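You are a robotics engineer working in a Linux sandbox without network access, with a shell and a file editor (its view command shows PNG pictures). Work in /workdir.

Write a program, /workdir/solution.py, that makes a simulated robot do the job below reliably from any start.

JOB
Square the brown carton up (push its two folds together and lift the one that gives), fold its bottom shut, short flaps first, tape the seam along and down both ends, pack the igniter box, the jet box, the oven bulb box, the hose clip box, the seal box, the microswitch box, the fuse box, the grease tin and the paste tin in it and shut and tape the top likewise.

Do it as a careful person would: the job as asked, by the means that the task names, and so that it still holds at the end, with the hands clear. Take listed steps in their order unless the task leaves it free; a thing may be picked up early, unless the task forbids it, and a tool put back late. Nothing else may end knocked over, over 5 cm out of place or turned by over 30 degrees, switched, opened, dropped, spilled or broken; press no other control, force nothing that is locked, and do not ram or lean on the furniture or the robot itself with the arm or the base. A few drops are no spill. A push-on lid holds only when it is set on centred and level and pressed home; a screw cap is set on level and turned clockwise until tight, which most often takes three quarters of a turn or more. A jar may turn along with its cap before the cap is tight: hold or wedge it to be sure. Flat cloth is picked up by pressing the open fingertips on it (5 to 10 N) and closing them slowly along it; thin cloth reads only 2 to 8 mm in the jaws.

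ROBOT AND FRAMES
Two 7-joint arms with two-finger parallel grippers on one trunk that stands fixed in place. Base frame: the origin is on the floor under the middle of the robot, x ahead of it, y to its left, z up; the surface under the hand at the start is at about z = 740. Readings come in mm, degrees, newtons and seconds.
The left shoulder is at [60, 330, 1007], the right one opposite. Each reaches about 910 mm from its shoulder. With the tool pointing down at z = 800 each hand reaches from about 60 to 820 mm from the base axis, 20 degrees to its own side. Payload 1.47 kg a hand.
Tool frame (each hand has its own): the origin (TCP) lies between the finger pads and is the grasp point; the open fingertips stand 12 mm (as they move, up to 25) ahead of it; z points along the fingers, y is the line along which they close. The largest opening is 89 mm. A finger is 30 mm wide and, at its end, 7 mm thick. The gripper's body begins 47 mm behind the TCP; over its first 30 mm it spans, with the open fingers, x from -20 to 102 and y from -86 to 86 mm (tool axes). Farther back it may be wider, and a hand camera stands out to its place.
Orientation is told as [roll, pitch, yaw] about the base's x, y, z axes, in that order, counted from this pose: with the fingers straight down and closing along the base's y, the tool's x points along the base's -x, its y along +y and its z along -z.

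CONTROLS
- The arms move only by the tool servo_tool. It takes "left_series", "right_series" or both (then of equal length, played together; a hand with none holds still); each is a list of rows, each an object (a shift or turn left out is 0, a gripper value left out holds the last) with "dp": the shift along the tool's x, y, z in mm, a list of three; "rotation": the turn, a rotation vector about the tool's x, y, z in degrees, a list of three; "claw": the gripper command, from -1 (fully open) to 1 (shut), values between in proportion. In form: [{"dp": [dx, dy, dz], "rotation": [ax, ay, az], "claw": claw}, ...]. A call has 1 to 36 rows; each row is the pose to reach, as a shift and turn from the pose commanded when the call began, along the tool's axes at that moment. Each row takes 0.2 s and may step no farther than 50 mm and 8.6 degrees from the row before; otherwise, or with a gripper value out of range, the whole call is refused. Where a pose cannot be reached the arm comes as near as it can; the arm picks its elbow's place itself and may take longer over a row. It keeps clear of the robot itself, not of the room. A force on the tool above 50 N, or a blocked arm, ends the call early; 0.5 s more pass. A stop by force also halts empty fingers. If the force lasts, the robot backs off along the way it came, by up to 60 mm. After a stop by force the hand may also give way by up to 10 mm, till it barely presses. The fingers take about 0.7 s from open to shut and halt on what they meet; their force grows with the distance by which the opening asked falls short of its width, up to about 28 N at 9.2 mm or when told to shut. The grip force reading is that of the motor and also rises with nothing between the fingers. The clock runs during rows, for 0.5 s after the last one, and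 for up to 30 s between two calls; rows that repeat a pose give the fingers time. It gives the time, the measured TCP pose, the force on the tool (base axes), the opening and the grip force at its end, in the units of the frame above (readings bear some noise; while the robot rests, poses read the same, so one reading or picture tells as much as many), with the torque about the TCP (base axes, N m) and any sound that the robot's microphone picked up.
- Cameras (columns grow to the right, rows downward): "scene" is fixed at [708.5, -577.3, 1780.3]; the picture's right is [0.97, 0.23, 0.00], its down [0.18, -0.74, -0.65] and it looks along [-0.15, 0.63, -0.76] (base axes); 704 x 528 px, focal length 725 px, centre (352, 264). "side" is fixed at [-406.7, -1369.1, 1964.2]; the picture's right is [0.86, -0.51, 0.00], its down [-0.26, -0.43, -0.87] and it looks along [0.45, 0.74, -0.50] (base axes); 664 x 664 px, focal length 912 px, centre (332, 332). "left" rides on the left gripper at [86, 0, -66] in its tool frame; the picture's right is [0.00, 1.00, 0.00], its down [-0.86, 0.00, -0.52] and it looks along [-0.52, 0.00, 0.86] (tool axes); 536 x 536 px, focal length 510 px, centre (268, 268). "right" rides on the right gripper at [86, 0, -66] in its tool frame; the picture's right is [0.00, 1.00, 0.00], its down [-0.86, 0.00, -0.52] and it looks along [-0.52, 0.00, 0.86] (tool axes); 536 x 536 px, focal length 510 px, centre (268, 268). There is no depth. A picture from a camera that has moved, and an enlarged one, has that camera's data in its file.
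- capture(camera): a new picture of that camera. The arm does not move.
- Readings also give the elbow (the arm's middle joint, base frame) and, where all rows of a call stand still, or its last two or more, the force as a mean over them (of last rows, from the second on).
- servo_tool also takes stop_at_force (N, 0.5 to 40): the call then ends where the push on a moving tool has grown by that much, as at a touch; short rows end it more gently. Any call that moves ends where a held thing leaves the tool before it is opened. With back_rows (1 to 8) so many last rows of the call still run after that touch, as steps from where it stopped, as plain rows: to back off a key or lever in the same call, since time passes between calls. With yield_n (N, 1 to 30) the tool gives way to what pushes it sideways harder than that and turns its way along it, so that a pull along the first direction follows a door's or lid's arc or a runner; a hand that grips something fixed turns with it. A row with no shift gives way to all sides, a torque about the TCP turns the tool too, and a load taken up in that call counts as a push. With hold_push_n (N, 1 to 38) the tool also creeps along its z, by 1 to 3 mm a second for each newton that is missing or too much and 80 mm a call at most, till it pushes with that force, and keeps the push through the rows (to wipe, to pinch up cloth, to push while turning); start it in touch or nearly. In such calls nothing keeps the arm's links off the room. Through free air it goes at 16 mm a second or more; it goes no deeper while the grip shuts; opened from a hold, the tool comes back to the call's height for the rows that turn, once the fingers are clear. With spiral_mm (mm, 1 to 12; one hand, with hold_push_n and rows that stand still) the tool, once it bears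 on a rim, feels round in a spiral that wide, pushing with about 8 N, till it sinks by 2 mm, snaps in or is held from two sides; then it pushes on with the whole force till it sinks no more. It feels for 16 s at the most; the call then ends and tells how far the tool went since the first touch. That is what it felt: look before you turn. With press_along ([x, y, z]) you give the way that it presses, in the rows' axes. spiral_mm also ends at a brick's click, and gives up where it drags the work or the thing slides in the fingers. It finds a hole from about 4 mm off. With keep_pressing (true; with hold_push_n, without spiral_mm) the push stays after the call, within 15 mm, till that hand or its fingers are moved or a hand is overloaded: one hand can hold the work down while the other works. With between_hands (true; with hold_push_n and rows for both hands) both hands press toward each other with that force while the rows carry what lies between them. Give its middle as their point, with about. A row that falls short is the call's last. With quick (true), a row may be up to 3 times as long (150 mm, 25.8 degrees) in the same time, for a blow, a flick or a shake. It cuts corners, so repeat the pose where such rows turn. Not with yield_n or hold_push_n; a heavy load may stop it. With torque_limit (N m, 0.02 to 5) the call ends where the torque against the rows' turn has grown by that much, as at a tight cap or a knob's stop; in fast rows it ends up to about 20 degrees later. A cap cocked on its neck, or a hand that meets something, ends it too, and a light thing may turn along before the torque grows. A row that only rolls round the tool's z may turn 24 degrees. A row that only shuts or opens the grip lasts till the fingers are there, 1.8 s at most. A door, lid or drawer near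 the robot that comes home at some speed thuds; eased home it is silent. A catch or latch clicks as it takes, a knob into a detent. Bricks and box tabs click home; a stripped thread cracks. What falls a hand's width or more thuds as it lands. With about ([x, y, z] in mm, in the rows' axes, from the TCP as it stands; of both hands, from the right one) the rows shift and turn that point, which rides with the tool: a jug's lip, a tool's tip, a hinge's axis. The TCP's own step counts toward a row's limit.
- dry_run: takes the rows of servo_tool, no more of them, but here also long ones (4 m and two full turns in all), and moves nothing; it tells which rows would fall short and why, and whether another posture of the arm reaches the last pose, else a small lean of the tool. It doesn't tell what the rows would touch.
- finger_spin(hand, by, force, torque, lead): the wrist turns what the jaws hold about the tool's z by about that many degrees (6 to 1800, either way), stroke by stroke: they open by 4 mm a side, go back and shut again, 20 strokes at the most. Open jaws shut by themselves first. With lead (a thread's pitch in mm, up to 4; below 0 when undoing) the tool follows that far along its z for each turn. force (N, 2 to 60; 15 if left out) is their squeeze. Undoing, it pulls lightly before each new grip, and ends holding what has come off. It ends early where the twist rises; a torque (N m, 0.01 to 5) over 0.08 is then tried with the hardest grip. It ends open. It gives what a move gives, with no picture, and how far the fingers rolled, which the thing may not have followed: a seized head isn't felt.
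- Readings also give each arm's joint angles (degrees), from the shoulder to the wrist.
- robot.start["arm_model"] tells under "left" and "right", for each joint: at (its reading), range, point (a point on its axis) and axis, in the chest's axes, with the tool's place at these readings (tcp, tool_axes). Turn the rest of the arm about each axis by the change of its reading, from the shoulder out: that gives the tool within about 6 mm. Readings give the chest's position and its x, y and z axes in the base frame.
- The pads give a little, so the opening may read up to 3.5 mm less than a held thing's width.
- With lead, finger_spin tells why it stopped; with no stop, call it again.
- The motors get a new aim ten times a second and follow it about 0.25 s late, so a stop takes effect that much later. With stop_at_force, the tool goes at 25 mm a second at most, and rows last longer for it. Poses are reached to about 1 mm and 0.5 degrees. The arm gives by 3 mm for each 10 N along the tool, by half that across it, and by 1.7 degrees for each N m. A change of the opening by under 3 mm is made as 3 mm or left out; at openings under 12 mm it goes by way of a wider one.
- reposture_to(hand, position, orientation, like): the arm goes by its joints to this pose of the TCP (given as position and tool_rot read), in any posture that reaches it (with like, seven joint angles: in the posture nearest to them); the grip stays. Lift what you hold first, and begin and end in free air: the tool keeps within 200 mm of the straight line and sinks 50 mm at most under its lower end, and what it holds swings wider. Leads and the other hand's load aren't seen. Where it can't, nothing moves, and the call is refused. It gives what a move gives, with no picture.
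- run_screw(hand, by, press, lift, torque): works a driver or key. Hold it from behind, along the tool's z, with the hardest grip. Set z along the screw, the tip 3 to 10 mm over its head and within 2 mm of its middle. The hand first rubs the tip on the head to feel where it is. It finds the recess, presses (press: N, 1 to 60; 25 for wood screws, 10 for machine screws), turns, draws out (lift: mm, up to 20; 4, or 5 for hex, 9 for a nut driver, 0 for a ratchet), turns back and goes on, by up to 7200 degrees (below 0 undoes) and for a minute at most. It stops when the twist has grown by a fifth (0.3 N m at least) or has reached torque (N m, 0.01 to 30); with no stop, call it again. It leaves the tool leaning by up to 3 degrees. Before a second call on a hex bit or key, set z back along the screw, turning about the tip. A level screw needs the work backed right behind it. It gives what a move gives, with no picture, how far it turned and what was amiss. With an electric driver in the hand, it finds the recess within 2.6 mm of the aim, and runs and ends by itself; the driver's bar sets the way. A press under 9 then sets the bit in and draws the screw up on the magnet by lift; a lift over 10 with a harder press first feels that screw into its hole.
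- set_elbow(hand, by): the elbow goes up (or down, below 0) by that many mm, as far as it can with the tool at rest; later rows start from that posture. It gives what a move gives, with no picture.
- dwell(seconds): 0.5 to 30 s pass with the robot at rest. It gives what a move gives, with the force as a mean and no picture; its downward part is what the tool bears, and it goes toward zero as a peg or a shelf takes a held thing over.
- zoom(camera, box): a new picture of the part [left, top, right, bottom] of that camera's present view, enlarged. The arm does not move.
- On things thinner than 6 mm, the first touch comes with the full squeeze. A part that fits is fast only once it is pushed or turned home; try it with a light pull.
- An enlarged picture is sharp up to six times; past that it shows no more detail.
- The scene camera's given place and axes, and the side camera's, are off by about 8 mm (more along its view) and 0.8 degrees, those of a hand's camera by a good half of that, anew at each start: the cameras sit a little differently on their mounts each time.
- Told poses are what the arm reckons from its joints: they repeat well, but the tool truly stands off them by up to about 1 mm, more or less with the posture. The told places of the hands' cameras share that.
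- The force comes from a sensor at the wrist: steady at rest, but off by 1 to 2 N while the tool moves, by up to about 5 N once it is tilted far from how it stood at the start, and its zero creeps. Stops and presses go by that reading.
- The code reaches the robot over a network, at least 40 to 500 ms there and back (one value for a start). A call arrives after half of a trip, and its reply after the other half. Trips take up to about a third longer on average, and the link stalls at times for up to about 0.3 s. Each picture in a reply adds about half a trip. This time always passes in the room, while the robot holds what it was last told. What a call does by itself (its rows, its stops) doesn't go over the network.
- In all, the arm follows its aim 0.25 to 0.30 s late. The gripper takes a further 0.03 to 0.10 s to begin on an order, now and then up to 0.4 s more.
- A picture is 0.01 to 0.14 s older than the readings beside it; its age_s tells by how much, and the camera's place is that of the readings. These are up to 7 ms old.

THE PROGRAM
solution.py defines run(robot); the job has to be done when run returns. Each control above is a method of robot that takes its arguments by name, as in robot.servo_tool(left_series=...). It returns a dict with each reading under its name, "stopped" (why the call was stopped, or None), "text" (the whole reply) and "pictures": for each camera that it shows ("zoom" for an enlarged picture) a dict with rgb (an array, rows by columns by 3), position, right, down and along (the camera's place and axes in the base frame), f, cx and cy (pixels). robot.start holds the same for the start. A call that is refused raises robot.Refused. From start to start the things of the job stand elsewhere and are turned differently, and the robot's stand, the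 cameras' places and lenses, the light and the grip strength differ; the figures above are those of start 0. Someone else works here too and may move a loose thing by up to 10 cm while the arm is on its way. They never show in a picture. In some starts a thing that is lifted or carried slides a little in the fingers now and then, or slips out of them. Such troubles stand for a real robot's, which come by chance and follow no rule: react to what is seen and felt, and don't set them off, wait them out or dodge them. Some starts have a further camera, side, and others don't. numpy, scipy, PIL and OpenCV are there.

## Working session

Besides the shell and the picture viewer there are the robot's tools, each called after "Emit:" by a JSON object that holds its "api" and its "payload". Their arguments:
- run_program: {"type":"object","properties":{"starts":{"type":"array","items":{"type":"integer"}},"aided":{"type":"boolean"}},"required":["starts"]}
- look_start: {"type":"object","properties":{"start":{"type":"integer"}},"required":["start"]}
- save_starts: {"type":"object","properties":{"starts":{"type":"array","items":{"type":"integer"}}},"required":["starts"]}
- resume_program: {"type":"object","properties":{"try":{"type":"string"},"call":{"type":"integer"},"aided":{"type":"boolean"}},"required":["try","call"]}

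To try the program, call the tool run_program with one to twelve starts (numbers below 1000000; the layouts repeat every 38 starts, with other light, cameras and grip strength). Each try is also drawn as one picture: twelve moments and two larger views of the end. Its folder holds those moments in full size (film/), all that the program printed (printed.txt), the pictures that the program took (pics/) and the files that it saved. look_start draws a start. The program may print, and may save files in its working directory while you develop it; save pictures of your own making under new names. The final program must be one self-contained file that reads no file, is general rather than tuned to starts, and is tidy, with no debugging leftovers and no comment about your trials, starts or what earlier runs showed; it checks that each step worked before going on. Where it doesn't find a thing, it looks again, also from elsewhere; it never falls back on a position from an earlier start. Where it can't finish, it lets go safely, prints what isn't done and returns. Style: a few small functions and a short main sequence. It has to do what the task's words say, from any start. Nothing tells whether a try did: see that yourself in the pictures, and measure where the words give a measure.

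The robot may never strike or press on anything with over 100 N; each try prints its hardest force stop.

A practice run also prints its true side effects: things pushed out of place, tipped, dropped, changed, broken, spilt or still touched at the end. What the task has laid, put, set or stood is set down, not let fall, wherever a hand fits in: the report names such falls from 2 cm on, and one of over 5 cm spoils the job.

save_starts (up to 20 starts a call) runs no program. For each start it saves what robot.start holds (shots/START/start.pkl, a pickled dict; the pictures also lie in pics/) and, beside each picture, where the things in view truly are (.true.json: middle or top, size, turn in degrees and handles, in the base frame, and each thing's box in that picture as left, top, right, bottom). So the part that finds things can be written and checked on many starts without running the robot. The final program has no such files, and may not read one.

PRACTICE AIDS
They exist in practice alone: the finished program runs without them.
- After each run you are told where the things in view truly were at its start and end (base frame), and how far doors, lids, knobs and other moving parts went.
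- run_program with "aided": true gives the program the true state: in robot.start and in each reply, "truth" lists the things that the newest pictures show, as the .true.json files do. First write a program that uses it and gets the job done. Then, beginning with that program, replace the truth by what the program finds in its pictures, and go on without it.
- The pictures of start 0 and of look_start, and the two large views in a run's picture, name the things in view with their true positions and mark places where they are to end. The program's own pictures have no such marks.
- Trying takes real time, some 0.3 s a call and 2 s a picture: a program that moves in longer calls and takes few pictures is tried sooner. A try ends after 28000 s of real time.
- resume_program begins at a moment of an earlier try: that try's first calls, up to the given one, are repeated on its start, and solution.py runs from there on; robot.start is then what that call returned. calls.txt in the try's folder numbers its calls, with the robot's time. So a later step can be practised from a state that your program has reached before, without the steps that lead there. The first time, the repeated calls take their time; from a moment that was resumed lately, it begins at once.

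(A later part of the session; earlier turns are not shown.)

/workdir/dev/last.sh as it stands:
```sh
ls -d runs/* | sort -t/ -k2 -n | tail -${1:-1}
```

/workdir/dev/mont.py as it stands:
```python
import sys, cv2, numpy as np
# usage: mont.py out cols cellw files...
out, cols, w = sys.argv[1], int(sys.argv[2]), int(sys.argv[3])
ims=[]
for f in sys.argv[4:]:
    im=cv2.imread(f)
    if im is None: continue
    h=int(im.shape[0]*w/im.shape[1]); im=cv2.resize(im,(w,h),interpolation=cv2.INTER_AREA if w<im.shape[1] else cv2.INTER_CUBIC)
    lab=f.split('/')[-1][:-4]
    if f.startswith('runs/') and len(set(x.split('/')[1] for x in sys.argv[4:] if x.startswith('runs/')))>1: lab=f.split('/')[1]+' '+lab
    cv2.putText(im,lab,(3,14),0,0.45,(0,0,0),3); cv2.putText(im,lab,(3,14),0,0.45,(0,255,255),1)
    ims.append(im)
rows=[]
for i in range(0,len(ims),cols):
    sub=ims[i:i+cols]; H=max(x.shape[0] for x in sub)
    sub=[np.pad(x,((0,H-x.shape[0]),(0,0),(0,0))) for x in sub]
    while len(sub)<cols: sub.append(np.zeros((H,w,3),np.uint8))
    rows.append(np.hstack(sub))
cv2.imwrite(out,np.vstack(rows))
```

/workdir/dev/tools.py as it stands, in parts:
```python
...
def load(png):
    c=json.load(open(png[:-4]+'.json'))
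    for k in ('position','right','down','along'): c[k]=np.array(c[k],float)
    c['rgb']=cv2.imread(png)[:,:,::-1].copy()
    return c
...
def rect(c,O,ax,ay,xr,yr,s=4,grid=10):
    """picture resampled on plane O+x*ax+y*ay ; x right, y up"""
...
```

Emit:
{"api": "resume_program", "payload": {"try": "021_start0", "call": 75, "aided": true}}

```text
start 0: the program ran to its end; ended at 255 s after 22 calls; force stops 0; side effects: tape gun is still touched; picture: runs/027_start0/film.png
truly, at the start (base frame, mm): brown carton middle [531.0, 194.0, 742.0], turned -84.0 degrees; igniter box middle [415.0, 498.0, 758.0], turned 102.0 degrees; brown carton inside top [486.0, 189.0, 818.0], turned -84.0 degrees; jet box middle [410.0, 366.0, 754.0], turned -19.0 degrees; oven bulb box middle [585.0, 366.0, 757.0], turned 128.0 degrees; hose clip box middle [502.0, 397.0, 756.0], turned 27.0 degrees; seal box middle [772.0, 372.0, 753.0], turned -25.0 degrees; microswitch box middle [759.0, 484.0, 755.0], turned 145.0 degrees; fuse box middle [678.0, 444.0, 752.0], turned 139.0 degrees; grease tin middle [735.0, 207.0, 756.0], turned 112.0 degrees; paste tin middle [697.0, 341.0, 756.0], turned 111.0 degrees; brown carton back bottom flap middle [458.0, 35.0, 751.0], turned to 0.0 degrees (shut 90.0, open 0.0); brown carton right bottom flap middle [466.0, 1.0, 744.0], turned to -0.0 degrees (shut 90.0, open 0.0); brown carton back wall middle [547.0, 45.0, 751.0], turned to 178.0 degrees (shut 90.0, open 0.0); brown carton right wall middle [550.0, 10.0, 744.0], turned to 2.0 degrees (shut 90.0, open 0.0); brown carton back top flap middle [635.0, 54.0, 751.0], turned to 0.0 degrees (shut 90.0, open 0.0)
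truly, at the end (base frame, mm): brown carton middle [536.0, 177.0, 866.0], turned -179.0 degrees; igniter box middle [415.0, 498.0, 758.0], turned 102.0 degrees; brown carton inside top [537.0, 100.0, 911.0], turned -179.0 degrees; jet box middle [410.0, 366.0, 754.0], turned -19.0 degrees; oven bulb box middle [585.0, 366.0, 757.0], turned 128.0 degrees; hose clip box middle [502.0, 397.0, 756.0], turned 27.0 degrees; seal box middle [772.0, 372.0, 753.0], turned -25.0 degrees; microswitch box middle [759.0, 484.0, 755.0], turned 145.0 degrees; fuse box middle [678.0, 444.0, 752.0], turned 139.0 degrees; grease tin middle [735.0, 207.0, 756.0], turned 112.0 degrees; paste tin middle [697.0, 341.0, 756.0], turned 111.0 degrees; red tape gun middle [611.0, -130.0, 993.0], turned 130.0 degrees; brown carton right bottom flap middle [462.0, 99.0, 913.0], turned to 90.0 degrees (shut 90.0, open 0.0); brown carton right wall middle [424.0, 99.0, 866.0], turned to 88.9 degrees (shut 90.0, open 0.0); brown carton front bottom flap middle [537.0, 139.0, 917.0], turned to 90.3 degrees (shut 90.0, open 0.0); brown carton back bottom flap middle [535.0, 61.0, 917.0], turned to 90.3 degrees (shut 90.0, open 0.0)
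truly, parts that move: brown carton back bottom flap turns from 90 (shut) to 0 (open) degrees: 0 at the start, 0 to 90.3 on the way, 90.3 at the end; brown carton right bottom flap turns from 90 (shut) to 0 (open) degrees: -0 at the start, -0 to 90.1 on the way, 90 at the end; brown carton back wall turns from 90 (shut) to 0 (open) degrees: 178 at the start, 91.1 to 178 on the way, 91.1 at the end; brown carton right wall turns from 90 (shut) to 0 (open) degrees: 2 at the start, 2 to 88.9 on the way, 88.9 at the end; brown carton back top flap turns from 90 (shut) to 0 (open) degrees: 0 at the start, 0 to 0 on the way, 0 at the end; brown carton front bottom flap turns from 90 (shut) to 0 (open) degrees: 90.3 at the start, 90.3 to 90.3 on the way, 90.3 at the end; brown carton left bottom flap turns from 90 (shut) to 0 (open) degrees: 90 at the start, 90 to 90 on the way, 90 at the end; brown carton left wall turns from 90 (shut) to 0 (open) degrees: 88.9 at the start, 88.9 to 88.9 on the way, 88.9 at the end
(135, -70, 0) F [0.2, 2.2, 19.0] [-0.3, -0.4, -4.7]  None 
(118, -70, 0) F [0.8, 1.7, 18.9] [3.6, -0.5, -4.5]  None 
(118, -55, 0) F [0.1, 2.0, 18.7] [3.4, -0.6, -5.1]  None 
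(118, -45, 0) F [0.0, 1.9, 19.2] [3.1, -0.7, -4.2]  None ['heard: rip']
(122, -45, 0) F [-0.1, 2.0, 18.8] [1.9, -0.5, -4.6]  None 
(122, -25, 0) F [0.3, 1.8, 19.0] [1.5, -0.6, -4.3]  None 
(128, -25, 0) F [0.2, 2.0, 18.9] [-0.9, -0.1, -4.7]  None 
(128, 0, 0) F [0.3, 1.9, 19.0] [-0.1, -0.5, -4.8]  None 
(124, 12, 0) F [0.0, 2.0, 19.1] [0.1, -0.5, -4.5]  None 
(112, 16, 2) F [0.4, 2.1, 18.2] [-0.3, -0.2, -4.4]  None 
(90, 16, 5) F [0.4, 1.8, 18.5] [-0.1, -0.4, -4.6]  None 
(80, 10, 5) F [0.6, 1.7, 18.9] [0.8, 0.0, 3.0]  None ['heard: snap, rip']
(60, 10, 5) F [0.8, 2.0, 18.7] [0.8, -0.2, 3.8]  None ['heard: rip']
(60, 40, -30) F [-0.1, 2.1, 19.1] [-0.2, 0.0, -4.7]  ERR-r[-42.   2.   3.]/13 None ['each, approached as far as the arm can: row 13 (row 13: the arm is stretched; short by 7.0 mm and 2.0 degrees)', 'heard: rip']
(65, 60, -60) F [-0.1, 2.2, 19.0] [0.0, -0.3, -4.6]  ERR-r[-107.    2.   66.]/43 None [' reach, approached as far as the arm can: row 1 (row 1: the arm is stretched; short by 5.0 mm and 2.0 degrees)']
away F [0.1, 1.6, 18.8] [0.1, -0.5, -4.7]  ERR-r[-81.   2.  -4.]/43 None ['heard: snap']
```

```bash
cd /workdir; rm v/a.png; d=$(dev/last.sh); head -12 $d/printed.txt | cut -c1-150; python dev/mont.py v/a.png 2 480 $(ls $d/pics/*.png | tail -2)
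```

```text
(135, -70, 0) F [0.2, 2.2, 19.0] [-0.3, -0.4, -4.7]  None 
(118, -70, 0) F [0.8, 1.7, 18.9] [3.6, -0.5, -4.5]  None 
(118, -55, 0) F [0.1, 2.0, 18.7] [3.4, -0.6, -5.1]  None 
(118, -45, 0) F [0.0, 1.9, 19.2] [3.1, -0.7, -4.2]  None ['heard: rip']
(122, -45, 0) F [-0.1, 2.0, 18.8] [1.9, -0.5, -4.6]  None 
(122, -25, 0) F [0.3, 1.8, 19.0] [1.5, -0.6, -4.3]  None 
(128, -25, 0) F [0.2, 2.0, 18.9] [-0.9, -0.1, -4.7]  None 
(128, 0, 0) F [0.3, 1.9, 19.0] [-0.1, -0.5, -4.8]  None 
(124, 12, 0) F [0.0, 2.0, 19.1] [0.1, -0.5, -4.5]  None 
(112, 16, 2) F [0.4, 2.1, 18.2] [-0.3, -0.2, -4.4]  None 
(90, 16, 5) F [0.4, 1.8, 18.5] [-0.1, -0.4, -4.6]  None 
(80, 10, 5) F [0.6, 1.7, 18.9] [0.8, 0.0, 3.0]  None ['heard: snap, rip']
```

View /workdir/v/a.png

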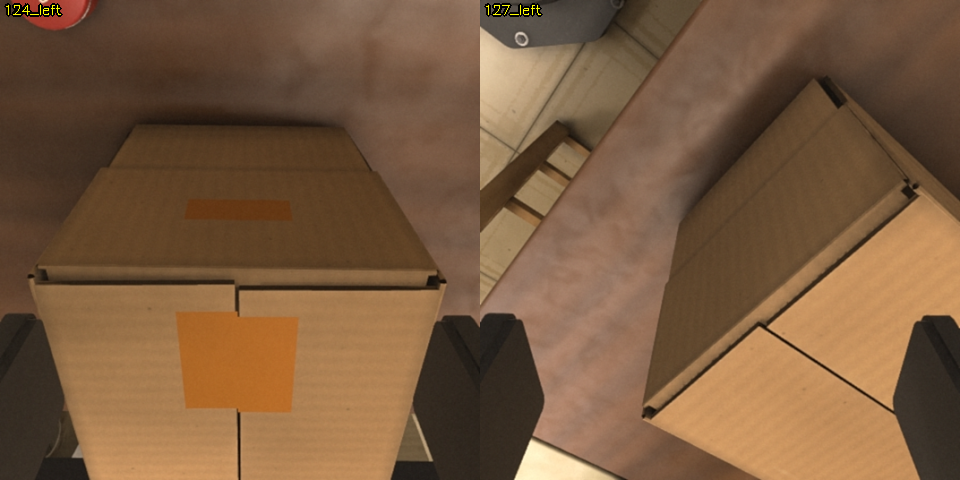

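```bash
cd /workdir; python - <<'EOF'
import sys; sys.path.insert(0,'dev')
from tools import *
a=rect(load('runs/027_start0/pics/124_left.png'),[537+113.6,100,918.8],[0,1,0],[0,0,1],(-90,90),(-110,10),s=3)
b=rect(load('runs/027_start0/pics/124_left.png'),[537,100,918.8],[0,1,0],[-1,0,0],(-90,90),(-130,-10),s=3)
c=rect(load('runs/025_start0/pics/148_left.png'),[541-113.6,101,918.8],[0,-1,0],[0,0,1],(-90,90),(-110,10),s=3)
cv2.imwrite('v/a.png',np.hstack([a,b,c]))
EOF
```

```text
(no output)
```

View /workdir/v/a.png

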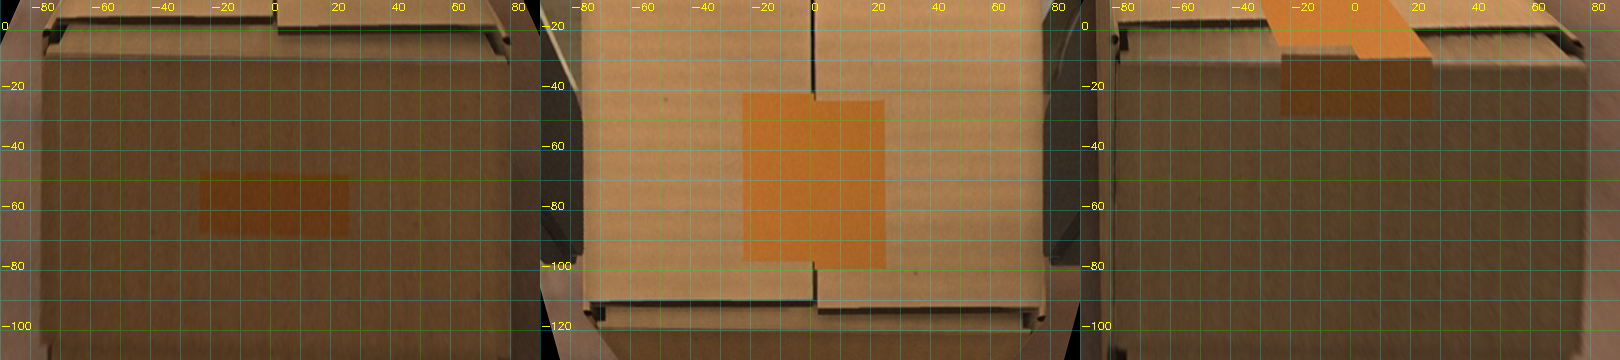

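```bash
cd /workdir; ls dev runs
```

```text
dev:
base.py
exp1.py
exp2.py
exp3.py
exp4.py
exp5.py
exp6.py
exp7.py
exp8.py
exp9.py
gun.py
last.sh
mont.py
tools.py

runs:
003_start0
004_start0
005_start0
006_start0
007_start0
008_start0
009_start0
010_start0
011_start0
012_start0
013_start0
014_start0
015_start0
016_start0
017_start0
018_start0
019_start0
020_start0
021_start0
022_start0
023_start0
024_start0
025_start0
026_start0
027_start0
```

```bash
cd /workdir; cat dev/base.py; cat dev/exp1.py
```

```text
import numpy as np, cv2, json, time
from scipy.spatial.transform import Rotation as Rot

DOWN = np.diag([-1.0, 1.0, -1.0])
def rpy_to_R(rpy):
    return Rot.from_euler('xyz', rpy, degrees=True).as_matrix() @ DOWN
def R_to_rpy(R):
    return Rot.from_matrix(R @ DOWN.T).as_euler('xyz', degrees=True)
def Rz(a): return Rot.from_euler('z', a, degrees=True).as_matrix()
def Ry(a): return Rot.from_euler('y', a, degrees=True).as_matrix()
def Rx(a): return Rot.from_euler('x', a, degrees=True).as_matrix()
def V(*a): return np.array(a, float)

SHOULDER = {'left': V(60, 330, 1007), 'right': V(60, -330, 1007)}
class Bot:
    def __init__(s, robot):
        s.r = robot; s.last = robot.start if 'left_position' in robot.start else robot.dwell(seconds=0.5)
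        s.cmd = {h: s.pose(h) for h in ('left', 'right')}
        s.claw = {}
    def pose(s, h):
        return np.array(s.last[h + '_position'], float), rpy_to_R(s.last[h + '_tool_rot'])
    def split(s, h, pose):
        """Position, swing away from straight down, and twist counted inside the wrist's range."""
        p, R = pose
        axis = np.cross(-Z, R[:, 2])
        swing = axis / max(np.linalg.norm(axis), 1e-9) * np.arccos(np.clip(-R[2, 2], -1, 1))
        M = Rot.from_rotvec(-swing).as_matrix() @ R @ DOWN.T
        w = p - 247 * R[:, 2] - SHOULDER[h]
        end = np.degrees(np.arctan2(w[1], w[0])) + 5
        return np.r_[p, np.degrees(swing), (np.degrees(np.arctan2(M[1, 0], M[0, 0])) - end) % 360 + end - 360]
    def ends(s, h, a, b):
        u, v = s.split(h, a), s.split(h, b)
        if Rot.from_matrix(b[1] @ a[1].T).magnitude() < 0.3: v[6] += 360 * round((u[6] - v[6]) / 360)
        return u, v
    def interp(s, h, a, b, n):
        u, v = s.ends(h, a, b)
        return [(x[:3], Rot.from_rotvec(x[3:6], degrees=True).as_matrix() @ Rz(x[6]) @ DOWN) for x in np.linspace(u, v, n + 1)[1:]]
    def nsteps(s, h, a, b, step, turn):
        u, v = s.ends(h, a, b); d = v - u
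        return max(1, int(np.ceil(max(np.linalg.norm(d[:3]) / step, (np.linalg.norm(d[3:6]) + abs(d[6])) / turn))))
    def play(s, paths, claw=None, **kw):
        s.claw.update(claw or {}); claw = s.claw
        n = max(len(p) for p in paths.values())
        for i in range(0, n, 36):
            args = {}
            for h, path in paths.items():
                path = list(path) + [path[-1]] * (n - len(path))
                p0, R0 = s.cmd[h]
                rows = [dict(dp=(R0.T @ (p - p0)).tolist(), rotation=Rot.from_matrix(R0.T @ R).as_rotvec(degrees=True).tolist()) for p, R in path[i:i + 36]]
                if claw and h in claw:
                    for r in rows: r['claw'] = claw[h]
                args[h + '_series'] = rows
                s.cmd[h] = path[i:i + 36][-1]
            s.last = s.r.servo_tool(**args, **kw)
            if s.last['stopped']:
                print('stopped:', s.last['stopped'][:90])
                for h in paths: s.cmd[h] = s.pose(h)
                break
        return s.last
    def move(s, step=40, turn=8, claw=None, opts={}, **goals):
        goals = {h: (np.array(g[0], float), s.cmd[h][1] if g[1] is None else g[1]) for h, g in goals.items()}
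        n = max(s.nsteps(h, s.cmd[h], g, step, turn) for h, g in goals.items())
        return s.play({h: s.interp(h, s.cmd[h], g, n) for h, g in goals.items()}, claw, **opts)
    def elbows(s):
        for h in s.cmd:
            before = s.last[h + '_elbow']
            try: s.last = s.r.set_elbow(hand=h, by=200); print('elbow', h, before, s.last[h + '_elbow'], s.last[h + '_joint angles'], s.last['stopped'])
            except s.r.Refused as e: print('elbow', h, before, e)

class Arm:
    """Forward and inverse kinematics from the robot's own arm model."""
    def __init__(s, start, hand):
        m = start['arm_model'][hand]
        s.at = np.array(m['at']); s.lim = np.array(m['range'])
        s.pt = np.array(m['point']) + start['chest position']
        s.ax = np.array(m['axis']); s.ax /= np.linalg.norm(s.ax, axis=1)[:, None]
        s.tcp = np.array(m['tcp']) + start['chest position']
        s.R = Rot.from_matrix(np.array(m['tool_axes']).T).as_matrix()
    def fk(s, q):
        Ms = Rot.from_rotvec(s.ax * np.radians(q - s.at)[:, None]).as_matrix()
        R, t, pts, axs = np.eye(3), np.zeros(3), [], []
        for M, p, a in zip(Ms, s.pt, s.ax):
            pts.append(R @ p + t); axs.append(R @ a)
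            t = t + R @ (p - M @ p); R = R @ M
        return R @ s.tcp + t, R @ s.R, np.array(pts), np.array(axs)
    def ik(s, pose, q, margin=3, iters=60):
        q = np.array(q, float)
        for _ in range(iters):
            p, R, pts, axs = s.fk(q)
            e = np.r_[(pose[0] - p) / 300, Rot.from_matrix(pose[1] @ R.T).as_rotvec()]
            if np.linalg.norm(e) < 1e-3: return q, True
            J = np.vstack([np.cross(axs, p - pts).T / 300, axs.T])
            w = np.ones(7)
            for _ in range(3):
                Jw = J * w
                dq = np.degrees(w * (Jw.T @ np.linalg.solve(Jw @ Jw.T + 1e-3 * np.eye(6), e)))
                stuck = ((q + dq < s.lim[:, 0] + margin) & (dq < 0)) | ((q + dq > s.lim[:, 1] - margin) & (dq > 0))
                if not (stuck & (w == 1)).any(): break
                w[stuck] = 0.1
            q = np.clip(q + dq * min(1, 20 / np.abs(dq).max()), s.lim[:, 0] + margin, s.lim[:, 1] - margin)
        return q, False

CAM_AT = V(86, 0, -66)
CAM_AXES = np.c_[V(0, 1, 0), V(-0.8564, 0, -0.5163), V(-0.5163, 0, 0.8564)]
def unit(v): return np.asarray(v, float) / np.linalg.norm(v)
def look_pose(cam, target, up):
    al = unit(target - cam); right = unit(np.cross(al, up))
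    R = Rot.from_matrix(np.c_[right, np.cross(al, right), al] @ CAM_AXES.T).as_matrix()
    return cam - R @ CAM_AT, R
def tool(z, x):
    z = unit(z); x = unit(x - z * (np.dot(x, z)))
    return np.c_[x, np.cross(z, x), z]

Z = V(0, 0, 1)
def rot(axis, deg): return Rot.from_rotvec(unit(axis) * np.radians(deg)).as_matrix()
def tip_z(w): return np.interp(w, [0, 30, 44, 58, 75, 89], [24.5, 24.3, 23, 21, 17, 12])
def claw_for(w): return float(np.clip(1 - w / 44.5, -1, 1))
def at(point, R, local): return np.asarray(point, float) - R @ np.asarray(local, float), R
def T(r): return {t['name'].replace('brown carton ', ''): t for t in r['truth']}
def show(r, tag=''):
    t = T(r)
    s = ' '.join(f"{k.replace('bottom','b').replace('top','t').replace(' flap','').replace(' ','_')}={v['now']:.0f}" for k, v in t.items() if 'now' in v)
    c = t.get('brown carton')
    f = lambda h: f"{h[0].upper()} {r[h+'_position']} F{r[h+'_wrist_force']}" if h+'_position' in r else ''
    print(tag, f('left'), f('right'), '|', s, c and (c['centre'], c['yaw'], c['tilt']))

def diag(th): return np.sqrt(220**2 + 150**2 + 2*220*150*np.cos(np.radians(th)))
def cs(d): return np.cos(np.radians(d)), np.sin(np.radians(d))
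def lean(inward, tilt, down=-Z):
    c, s = cs(tilt)
    return tool(down * c + inward * s, -inward)
def log(b, tag='', r=None):
    r = r or b.last
    t = T(r); c = t.get('brown carton')
    s = ' '.join(f"{k.replace('bottom','b').replace('top','t').replace(' flap','').replace(' ','_')}={v['now']:.0f}" for k, v in t.items() if 'now' in v and abs(v['now']) > 2 and abs(v['now'] - 90) > 1.5)
    for h in ('left', 'right'):
        e = b.pose(h)[0] - b.cmd[h][0]; a = np.degrees(Rot.from_matrix(b.pose(h)[1] @ b.cmd[h][1].T).magnitude())
        if np.linalg.norm(e) > 4 or a > 3: s += f' ERR-{h[0]}{np.round(e)}/{a:.0f}'
    if r['left_elbow'][1] > 400 or r['right_elbow'][1] < -450: s += f" ELB{r['left_elbow']}{r['right_elbow']}"
    print(tag, 'F', r['left_wrist_force'], r['right_wrist_force'], s, c and (c['centre'], c['yaw'], c['tilt']), [l[-110:] for l in r['text'].split('\n') if not l.startswith(('time_s', 'left_', 'right_', 'chest', 'left joints', 'right joints'))] or '')

def square(b):
    c = T(b.last)['brown carton']
    e = Rz(c['yaw']) @ V(1,0,0)
    O = V(*c['centre'][:2], 740) - 110 * e
    w = 36; pad = V(-15, 0, tip_z(w) - 6)
    L = lambda p, t=0: at(p, lean(e, t), pad)
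    R = lambda p, t=0: at(p, lean(-e, t), pad)
    b.move(right=(V(500,-100,1000), Rz(-140)@DOWN), claw={'left': claw_for(w), 'right': claw_for(w)})
    b.move(left=L(O - 8*e + 150*Z), right=R(O + 380*e + 150*Z))
    b.move(left=L(O - 8*e + 8*Z), right=R(O + 380*e + 8*Z), step=20)
    M = O + 185*e
    for D, z in ((353, 8), (353, 85), (305, 108)):
        b.move(left=L(M - D/2*e + z*Z), right=R(M + D/2*e + z*Z), step=6)
    C = M + 5*Z
    def shape(al, ro, tl, tr, back=0, squeeze=3):
        fl = C + 220 * (-cs(al)[0]*e + cs(al)[1]*Z); fr = C + 150 * (cs(ro)[0]*e + cs(ro)[1]*Z)
        d = unit(fr - fl)
        b.move(left=L(fl + squeeze*d - back*e, tl), right=R(fr - squeeze*d + back*e, tr), step=10)
    shape(35, 55, 0, 0); C = C - 30*e
    shape(55, 60, 10, 15); C = C - 30*e
    shape(75, 53, 10, 30)
    for i in range(4): log(b, 'hold', b.r.dwell(seconds=[1,10,20,30][i]))
    shape(90, 38, 10, 32)
    shape(90, 18, 20, 32, 8); log(b, 'up')
    return C + 75*e + 108*Z, e

def grip_poses(P, e, phi, gap, tilt=35, w=80):
    down = rot(e, phi) @ -Z
    pad = V(-15, 0, tip_z(w))
    return dict(left=at(P - (78.6 + gap) * e, lean(e, tilt, down), pad), right=at(P + (78.6 + gap) * e, lean(-e, tilt, down), pad))

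def roll1(b, P, e):
    b.move(**grip_poses(P, e, 45, 15), claw={'left': claw_for(80), 'right': claw_for(80)}, step=15); log(b, 'near')
    b.move(**grip_poses(P, e, 45, -6), step=4); log(b, 'grip')
    b.r.capture(camera='scene')
    P2 = V(P[0], P[1], 740 + 190); e2 = V(0, -1, 0)
    b.move(**grip_poses(P2, e, 45, -6), step=15)
    ps = [grip_poses(P2, unit(e + (e2 - e) * k / 18), 45 - 5 * k, -6) for k in range(1, 19)]
    b.play({h: [p[h] for p in ps] for h in ('left', 'right')}); log(b, 'rolled')
    P2[2] = 740 + 135
    b.move(**grip_poses(P2, e2, -45, -6), step=15); log(b, 'low')
    P2[2] = 740 + 120
    b.move(**grip_poses(P2, e2, -45, -6), step=2, opts=dict(stop_at_force=2)); log(b, 'down'); print(b.last['text'])
    b.r.capture(camera='scene')
    b.move(left=(b.cmd['left'][0] - 40*e2, None), right=(b.cmd['right'][0] + 40*e2, None), step=6); log(b, 'free')
    b.move(left=(V(450,330,1100), Rz(-90)@DOWN), right=(V(450,-150,1100), Rz(90)@DOWN)); log(b, 'away')
    b.r.capture(camera='scene')
    for t in b.last['truth']:
        if 'wall' in t['name'] or t['name'] == 'brown carton': print(t)
```

```bash
cd /workdir; cat dev/exp3.py dev/exp4.py dev/gun.py dev/exp7.py dev/tools.py dev/mont.py
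```

```text
def flap_pose(H, d, psi, R, r=50):
    c, s = cs(psi); f = Z*c + d*s; n = -d*c + Z*s
    return at(H + r*f + 2*n, R, V(15*np.sign(-n @ R[:,0]) * min(1, abs(n @ R[:,0])*5), 0, 24.5))

def flaps(b):
    X, Y = V(1,0,0), V(0,1,0)
    P = V(543, 106, 916.5)
    Rl, Rr = lean(-X, 0), lean(X, 0)
    def both(psi):
        r = np.interp(psi, [0, 40, 90, 130, 160], [55, 50, 40, 50, 55])
        return dict(left=flap_pose(P + 110*X, -X, psi, Rl, r), right=flap_pose(P - 110*X, X, psi, Rr, r))
    g = both(-12)
    b.move(left=(V(600,300,1100), Rz(-180)@DOWN), right=(V(400,-100,1100), DOWN @ Rz(1)))
    b.move(**{h: (V(*p[0][:2], 1060), p[1]) for h, p in g.items()}, claw={'left': 1, 'right': 1})
    log(b, 'above'); print(g['left'][0]); b.move(**g, step=20); log(b, 'near'); print(b.last['text'])
    b.play({h: [both(a)[h] for a in range(-10, 111, 5)] for h in ('left', 'right')}); log(b, 110)
    for psi in (120, 130, 135, 140, 145, 150, 155):
        b.move(**both(psi), step=8); log(b, psi)
        if np.linalg.norm(b.last['left_wrist_force']) > 15: break
    b.r.capture(camera='scene')
    log(b, 'dwell', b.r.dwell(seconds=5))
    b.play({h: [both(a)[h] for a in range(psi, 49, -10)] for h in ('left', 'right')}); log(b, 'released')
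    b.move(left=(V(450,330,1100), Rz(-90)@DOWN), right=(V(450,-150,1100), Rz(90)@DOWN)); log(b, 'away')
    b.r.capture(camera='scene')

def run(robot):
    flaps(Bot(robot))
def flap_pose(H, d, psi, R, r=50):
    c, s = cs(psi); f = Z*c + d*s; n = -d*c + Z*s
    return at(H + r*f + (2.0 + 15*abs(n @ R[:,0]) + 7*abs(n @ R[:,1])) * n, R, V(0,0,24.5))

def flaps(b):
    b.move(**{h: (V(*b.cmd[h][0][:2], 1060), None) for h in b.cmd})
    log(b, 'up'); b.move(left=(V(600,200,1080), None), right=(V(450,-50,1080), None)); log(b, 'apart'); b.elbows()
    X, Y = V(1,0,0), V(0,1,0)
    P = V(540, 107, 917)
    Rl, Rr = lean(-Y, 30), lean(Y, 30)
    def both(psi, r=45): return dict(left=flap_pose(P + 77*Y, -Y, psi, Rl, r), right=flap_pose(P - 77*Y, Y, psi, Rr, r))
    g = both(-12)
    b.move(**{h: (V(*p[0][:2], 1060), p[1]) for h, p in g.items()}, claw={'left': 1, 'right': 1})
    b.move(**g, step=20); log(b, 'near')
    for psi in (10, 30, 60, 80, 90, 95, 100, 110, 120):
        b.move(**both(psi), step=8); log(b, psi)
        if b.last['left_wrist_force'][2] > 15 or b.last['stopped']: break
    b.r.capture(camera='scene')
    log(b, 'dwell', b.r.dwell(seconds=5))
    b.play({h: [both(a)[h] for a in range(psi, 19, -10)] for h in ('left', 'right')}); log(b, 'released')
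    b.move(**{h: (V(*b.cmd[h][0][:2], 1060), None) for h in b.cmd})
    b.move(left=(V(450,330,1100), Rz(-90)@DOWN), right=(V(450,-150,1100), Rz(90)@DOWN)); log(b, 'away')
    b.r.capture(camera='scene')

def run(robot):
    flaps(Bot(robot))
X, Y = V(1,0,0), V(0,1,0)
ROLLER = V(141.5, -50.5, 0); GRIP = V(-54, -18.5, 3)
LAM = 28
G_TOOL = tool(X*cs(LAM)[1] - Z*cs(LAM)[0], X)
def gun_pose(roller, beta, u=-X):
    c, s = cs(beta)
    gx = -Z*c - u*s; gz = np.cross(Z, u); G = np.c_[gx, np.cross(gz, gx), gz]
    return roller + G @ (GRIP - ROLLER), G @ G_TOOL

def take_gun(b):
    g = dict(centre=[514,-174], yaw=-2)
    G = Rz(g['yaw']); p = V(*g['centre'][:2], 769) + G @ GRIP
    b.move(right=(p + 150*Z, G @ G_TOOL), claw={'right': claw_for(60)})
    log(b, 'over'); b.move(right=(p + 30*Z, None), step=20); b.move(right=(p, None), step=5); log(b, 'at gun'); print(b.last['right_joint angles'])
    b.play({'right': [b.cmd['right']]*5}, claw={'right': 1}); print(b.last['right_grip_width'], b.last['right_grasp_force'])
    b.move(right=(p + 100*Z, None), step=10); r = b.r.dwell(seconds=1); log(b, 'lifted', r); print(r['right_torque'])
    print(T(b.r.capture(camera='scene')).get('red tape gun'))
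    b.r.capture(camera='right')
    b.move(right=(V(560, -190, 1000), None), step=25)
    b.move(right=gun_pose(V(640, -60, 900), 0), step=25, turn=6); log(b, 'pre'); print(b.last['right_joint angles'], b.last['right_torque'])
    print(T(b.r.capture(camera='scene')).get('red tape gun'))

def hold(b, P):
    R = tool(-Z*cs(20)[0] + X*cs(20)[1], X)
    pose = lambda z: at(P - 85*X + z*Z, R, V(-15, 0, tip_z(70)))
    b.move(left=pose(110), claw={'left': claw_for(70)})
    for z in (-14,):
        b.move(left=pose(z), step=8); log(b, z)

def snap(b, P, r=170):
    for cam in ('scene', 'side'):
        c = CAMS.get(cam)
        if c is None: c = CAMS[cam] = b.r.capture(camera=cam)['pictures'][cam]
        d = P - c['position']; z = d @ c['along']
        u, v, k = c['cx'] + c['f']*(d @ c['right'])/z, c['cy'] + c['f']*(d @ c['down'])/z, c['f']*r/z
        b.r.zoom(camera=cam, box=[int(u-k), int(v-k), int(u+k), int(v+k)])
CAMS = {}
def inspect(b, P):
    b.move(left=(b.cmd['left'][0] + 60*Z, None)); b.cmd['left'] = b.pose('left')
    b.move(left=(P + 125*X + 70*Z, Rz(-180) @ DOWN), claw={'left': -1}); b.r.capture(camera='left')
    b.move(left=(P - 150*X + 70*Z + 20*Y, Rz(-50) @ DOWN)); b.r.capture(camera='left')
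def run(robot):
    b = Bot(robot); P = V(540, 99.5, 918.8)
    b.cmd['right'] = gun_pose(P + 135.6*X - 50*Z, 0)
    go = lambda x, z, beta, step=6: (b.move(right=gun_pose(P + x*X + z*Z, beta), step=step, turn=4), log(b, (round(x), z, beta)))
    go(119, -50, 0); go(119, 0, 0); go(117, 6, 0); go(112, 9, 2); go(95, 9, 5); go(78, 9, 5)
    b.move(left=(b.cmd['left'][0] + 25*Z - 10*X, None), step=5, claw={'left': claw_for(76)}); log(b, 'left up')
    b.move(left=(b.cmd['left'][0] + 30*Z + 200*Y, None))
    go(40, 8, 20); go(-30, 6, 40); go(-100, 6, 50)
    R = Rz(-90) @ DOWN
    side = lambda z, y=50: at(P + 45*X + y*Y + z*Z, R, V(0, 0, 24.5))
    b.move(left=side(40, 150), claw={'left': 1}); b.move(left=side(20)); b.move(left=side(-7), step=5); log(b, 'side')
    go(-110, 6, 52); go(-117, 4, 52); go(-120, -3, 52); go(-120, -20, 52); go(-120, -50, 52)
    print(b.last['right_joint angles']); snap(b, P - 60*X)
    for beta in (45, 40, 35, 30, 25, 20):
        c, s = cs(beta)
        go(-113.6 + 5 - max(12, -11.5*s + 26.5*c), -50, beta); print(b.last['right_torque'])
    snap(b, P - 60*X)
    go(-160, -50, 20); snap(b, P - 60*X)
import sys, json, pickle, glob, numpy as np, cv2
sys.path.insert(0,'/workdir/dev')
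from scipy.spatial.transform import Rotation as Rot
def load(png):
    c=json.load(open(png[:-4]+'.json'))
    for k in ('position','right','down','along'): c[k]=np.array(c[k],float)
    c['rgb']=cv2.imread(png)[:,:,::-1].copy()
    return c
def proj(c,P):
    d=np.asarray(P,float)-c['position']; z=d@c['along']
    return np.stack([c['cx']+c['f']*(d@c['right'])/z, c['cy']+c['f']*(d@c['down'])/z],-1)
def ray(c,u,v): return c['along']+c['right']*(u-c['cx'])/c['f']+c['down']*(v-c['cy'])/c['f']
def onz(c,u,v,z):
    d=ray(c,u,v); return c['position']+d*(z-c['position'][2])/d[2]
def rect(c,O,ax,ay,xr,yr,s=4,grid=10):
    """picture resampled on plane O+x*ax+y*ay ; x right, y up"""
    xs=np.arange(xr[0],xr[1],1/s); ys=np.arange(yr[1],yr[0],-1/s)
    X,Y=np.meshgrid(xs,ys); P=np.asarray(O,float)+X[...,None]*np.asarray(ax,float)+Y[...,None]*np.asarray(ay,float)
    uv=(proj(c,P)-0.5).astype(np.float32)
    im=cv2.remap(c['rgb'][:,:,::-1].copy(),uv[...,0],uv[...,1],cv2.INTER_CUBIC)
    if grid:
        ov=im.copy()
        for x in range(int(np.ceil(xr[0]/grid))*grid,int(xr[1]),grid):
            u=int(round((x-xr[0])*s)); cv2.line(ov,(u,0),(u,im.shape[0]),(0,255,0) if x%(5*grid)==0 else (255,255,0),1)
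        for y in range(int(np.ceil(yr[0]/grid))*grid,int(yr[1]),grid):
            v=int(round((yr[1]-y)*s)); cv2.line(ov,(0,v),(im.shape[1],v),(0,255,0) if y%(5*grid)==0 else (255,255,0),1)
        im=cv2.addWeighted(im,0.75,ov,0.25,0)
        for x in range(int(np.ceil(xr[0]/grid/2))*grid*2,int(xr[1]),grid*2): cv2.putText(im,str(x),(int((x-xr[0])*s)+1,10),0,0.35,(0,255,255),1)
        for y in range(int(np.ceil(yr[0]/grid/2))*grid*2,int(yr[1]),grid*2): cv2.putText(im,str(y),(1,int((yr[1]-y)*s)-1),0,0.35,(0,255,255),1)
    return im
def start(i): return pickle.load(open(f'/workdir/shots/{i}/start.pkl','rb'))
def truth(i):
    T={}
    for f in glob.glob(f'/workdir/shots/{i}/pics/*.true.json'):
        for t in json.load(open(f))['things']: T[t['name']]=t
    return T
import sys, cv2, numpy as np
# usage: mont.py out cols cellw files...
out, cols, w = sys.argv[1], int(sys.argv[2]), int(sys.argv[3])
ims=[]
for f in sys.argv[4:]:
    im=cv2.imread(f)
    if im is None: continue
    h=int(im.shape[0]*w/im.shape[1]); im=cv2.resize(im,(w,h),interpolation=cv2.INTER_AREA if w<im.shape[1] else cv2.INTER_CUBIC)
    lab=f.split('/')[-1][:-4]
    if f.startswith('runs/') and len(set(x.split('/')[1] for x in sys.argv[4:] if x.startswith('runs/')))>1: lab=f.split('/')[1]+' '+lab
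    cv2.putText(im,lab,(3,14),0,0.45,(0,0,0),3); cv2.putText(im,lab,(3,14),0,0.45,(0,255,255),1)
    ims.append(im)
rows=[]
for i in range(0,len(ims),cols):
    sub=ims[i:i+cols]; H=max(x.shape[0] for x in sub)
    sub=[np.pad(x,((0,H-x.shape[0]),(0,0),(0,0))) for x in sub]
    while len(sub)<cols: sub.append(np.zeros((H,w,3),np.uint8))
    rows.append(np.hstack(sub))
cv2.imwrite(out,np.vstack(rows))
```

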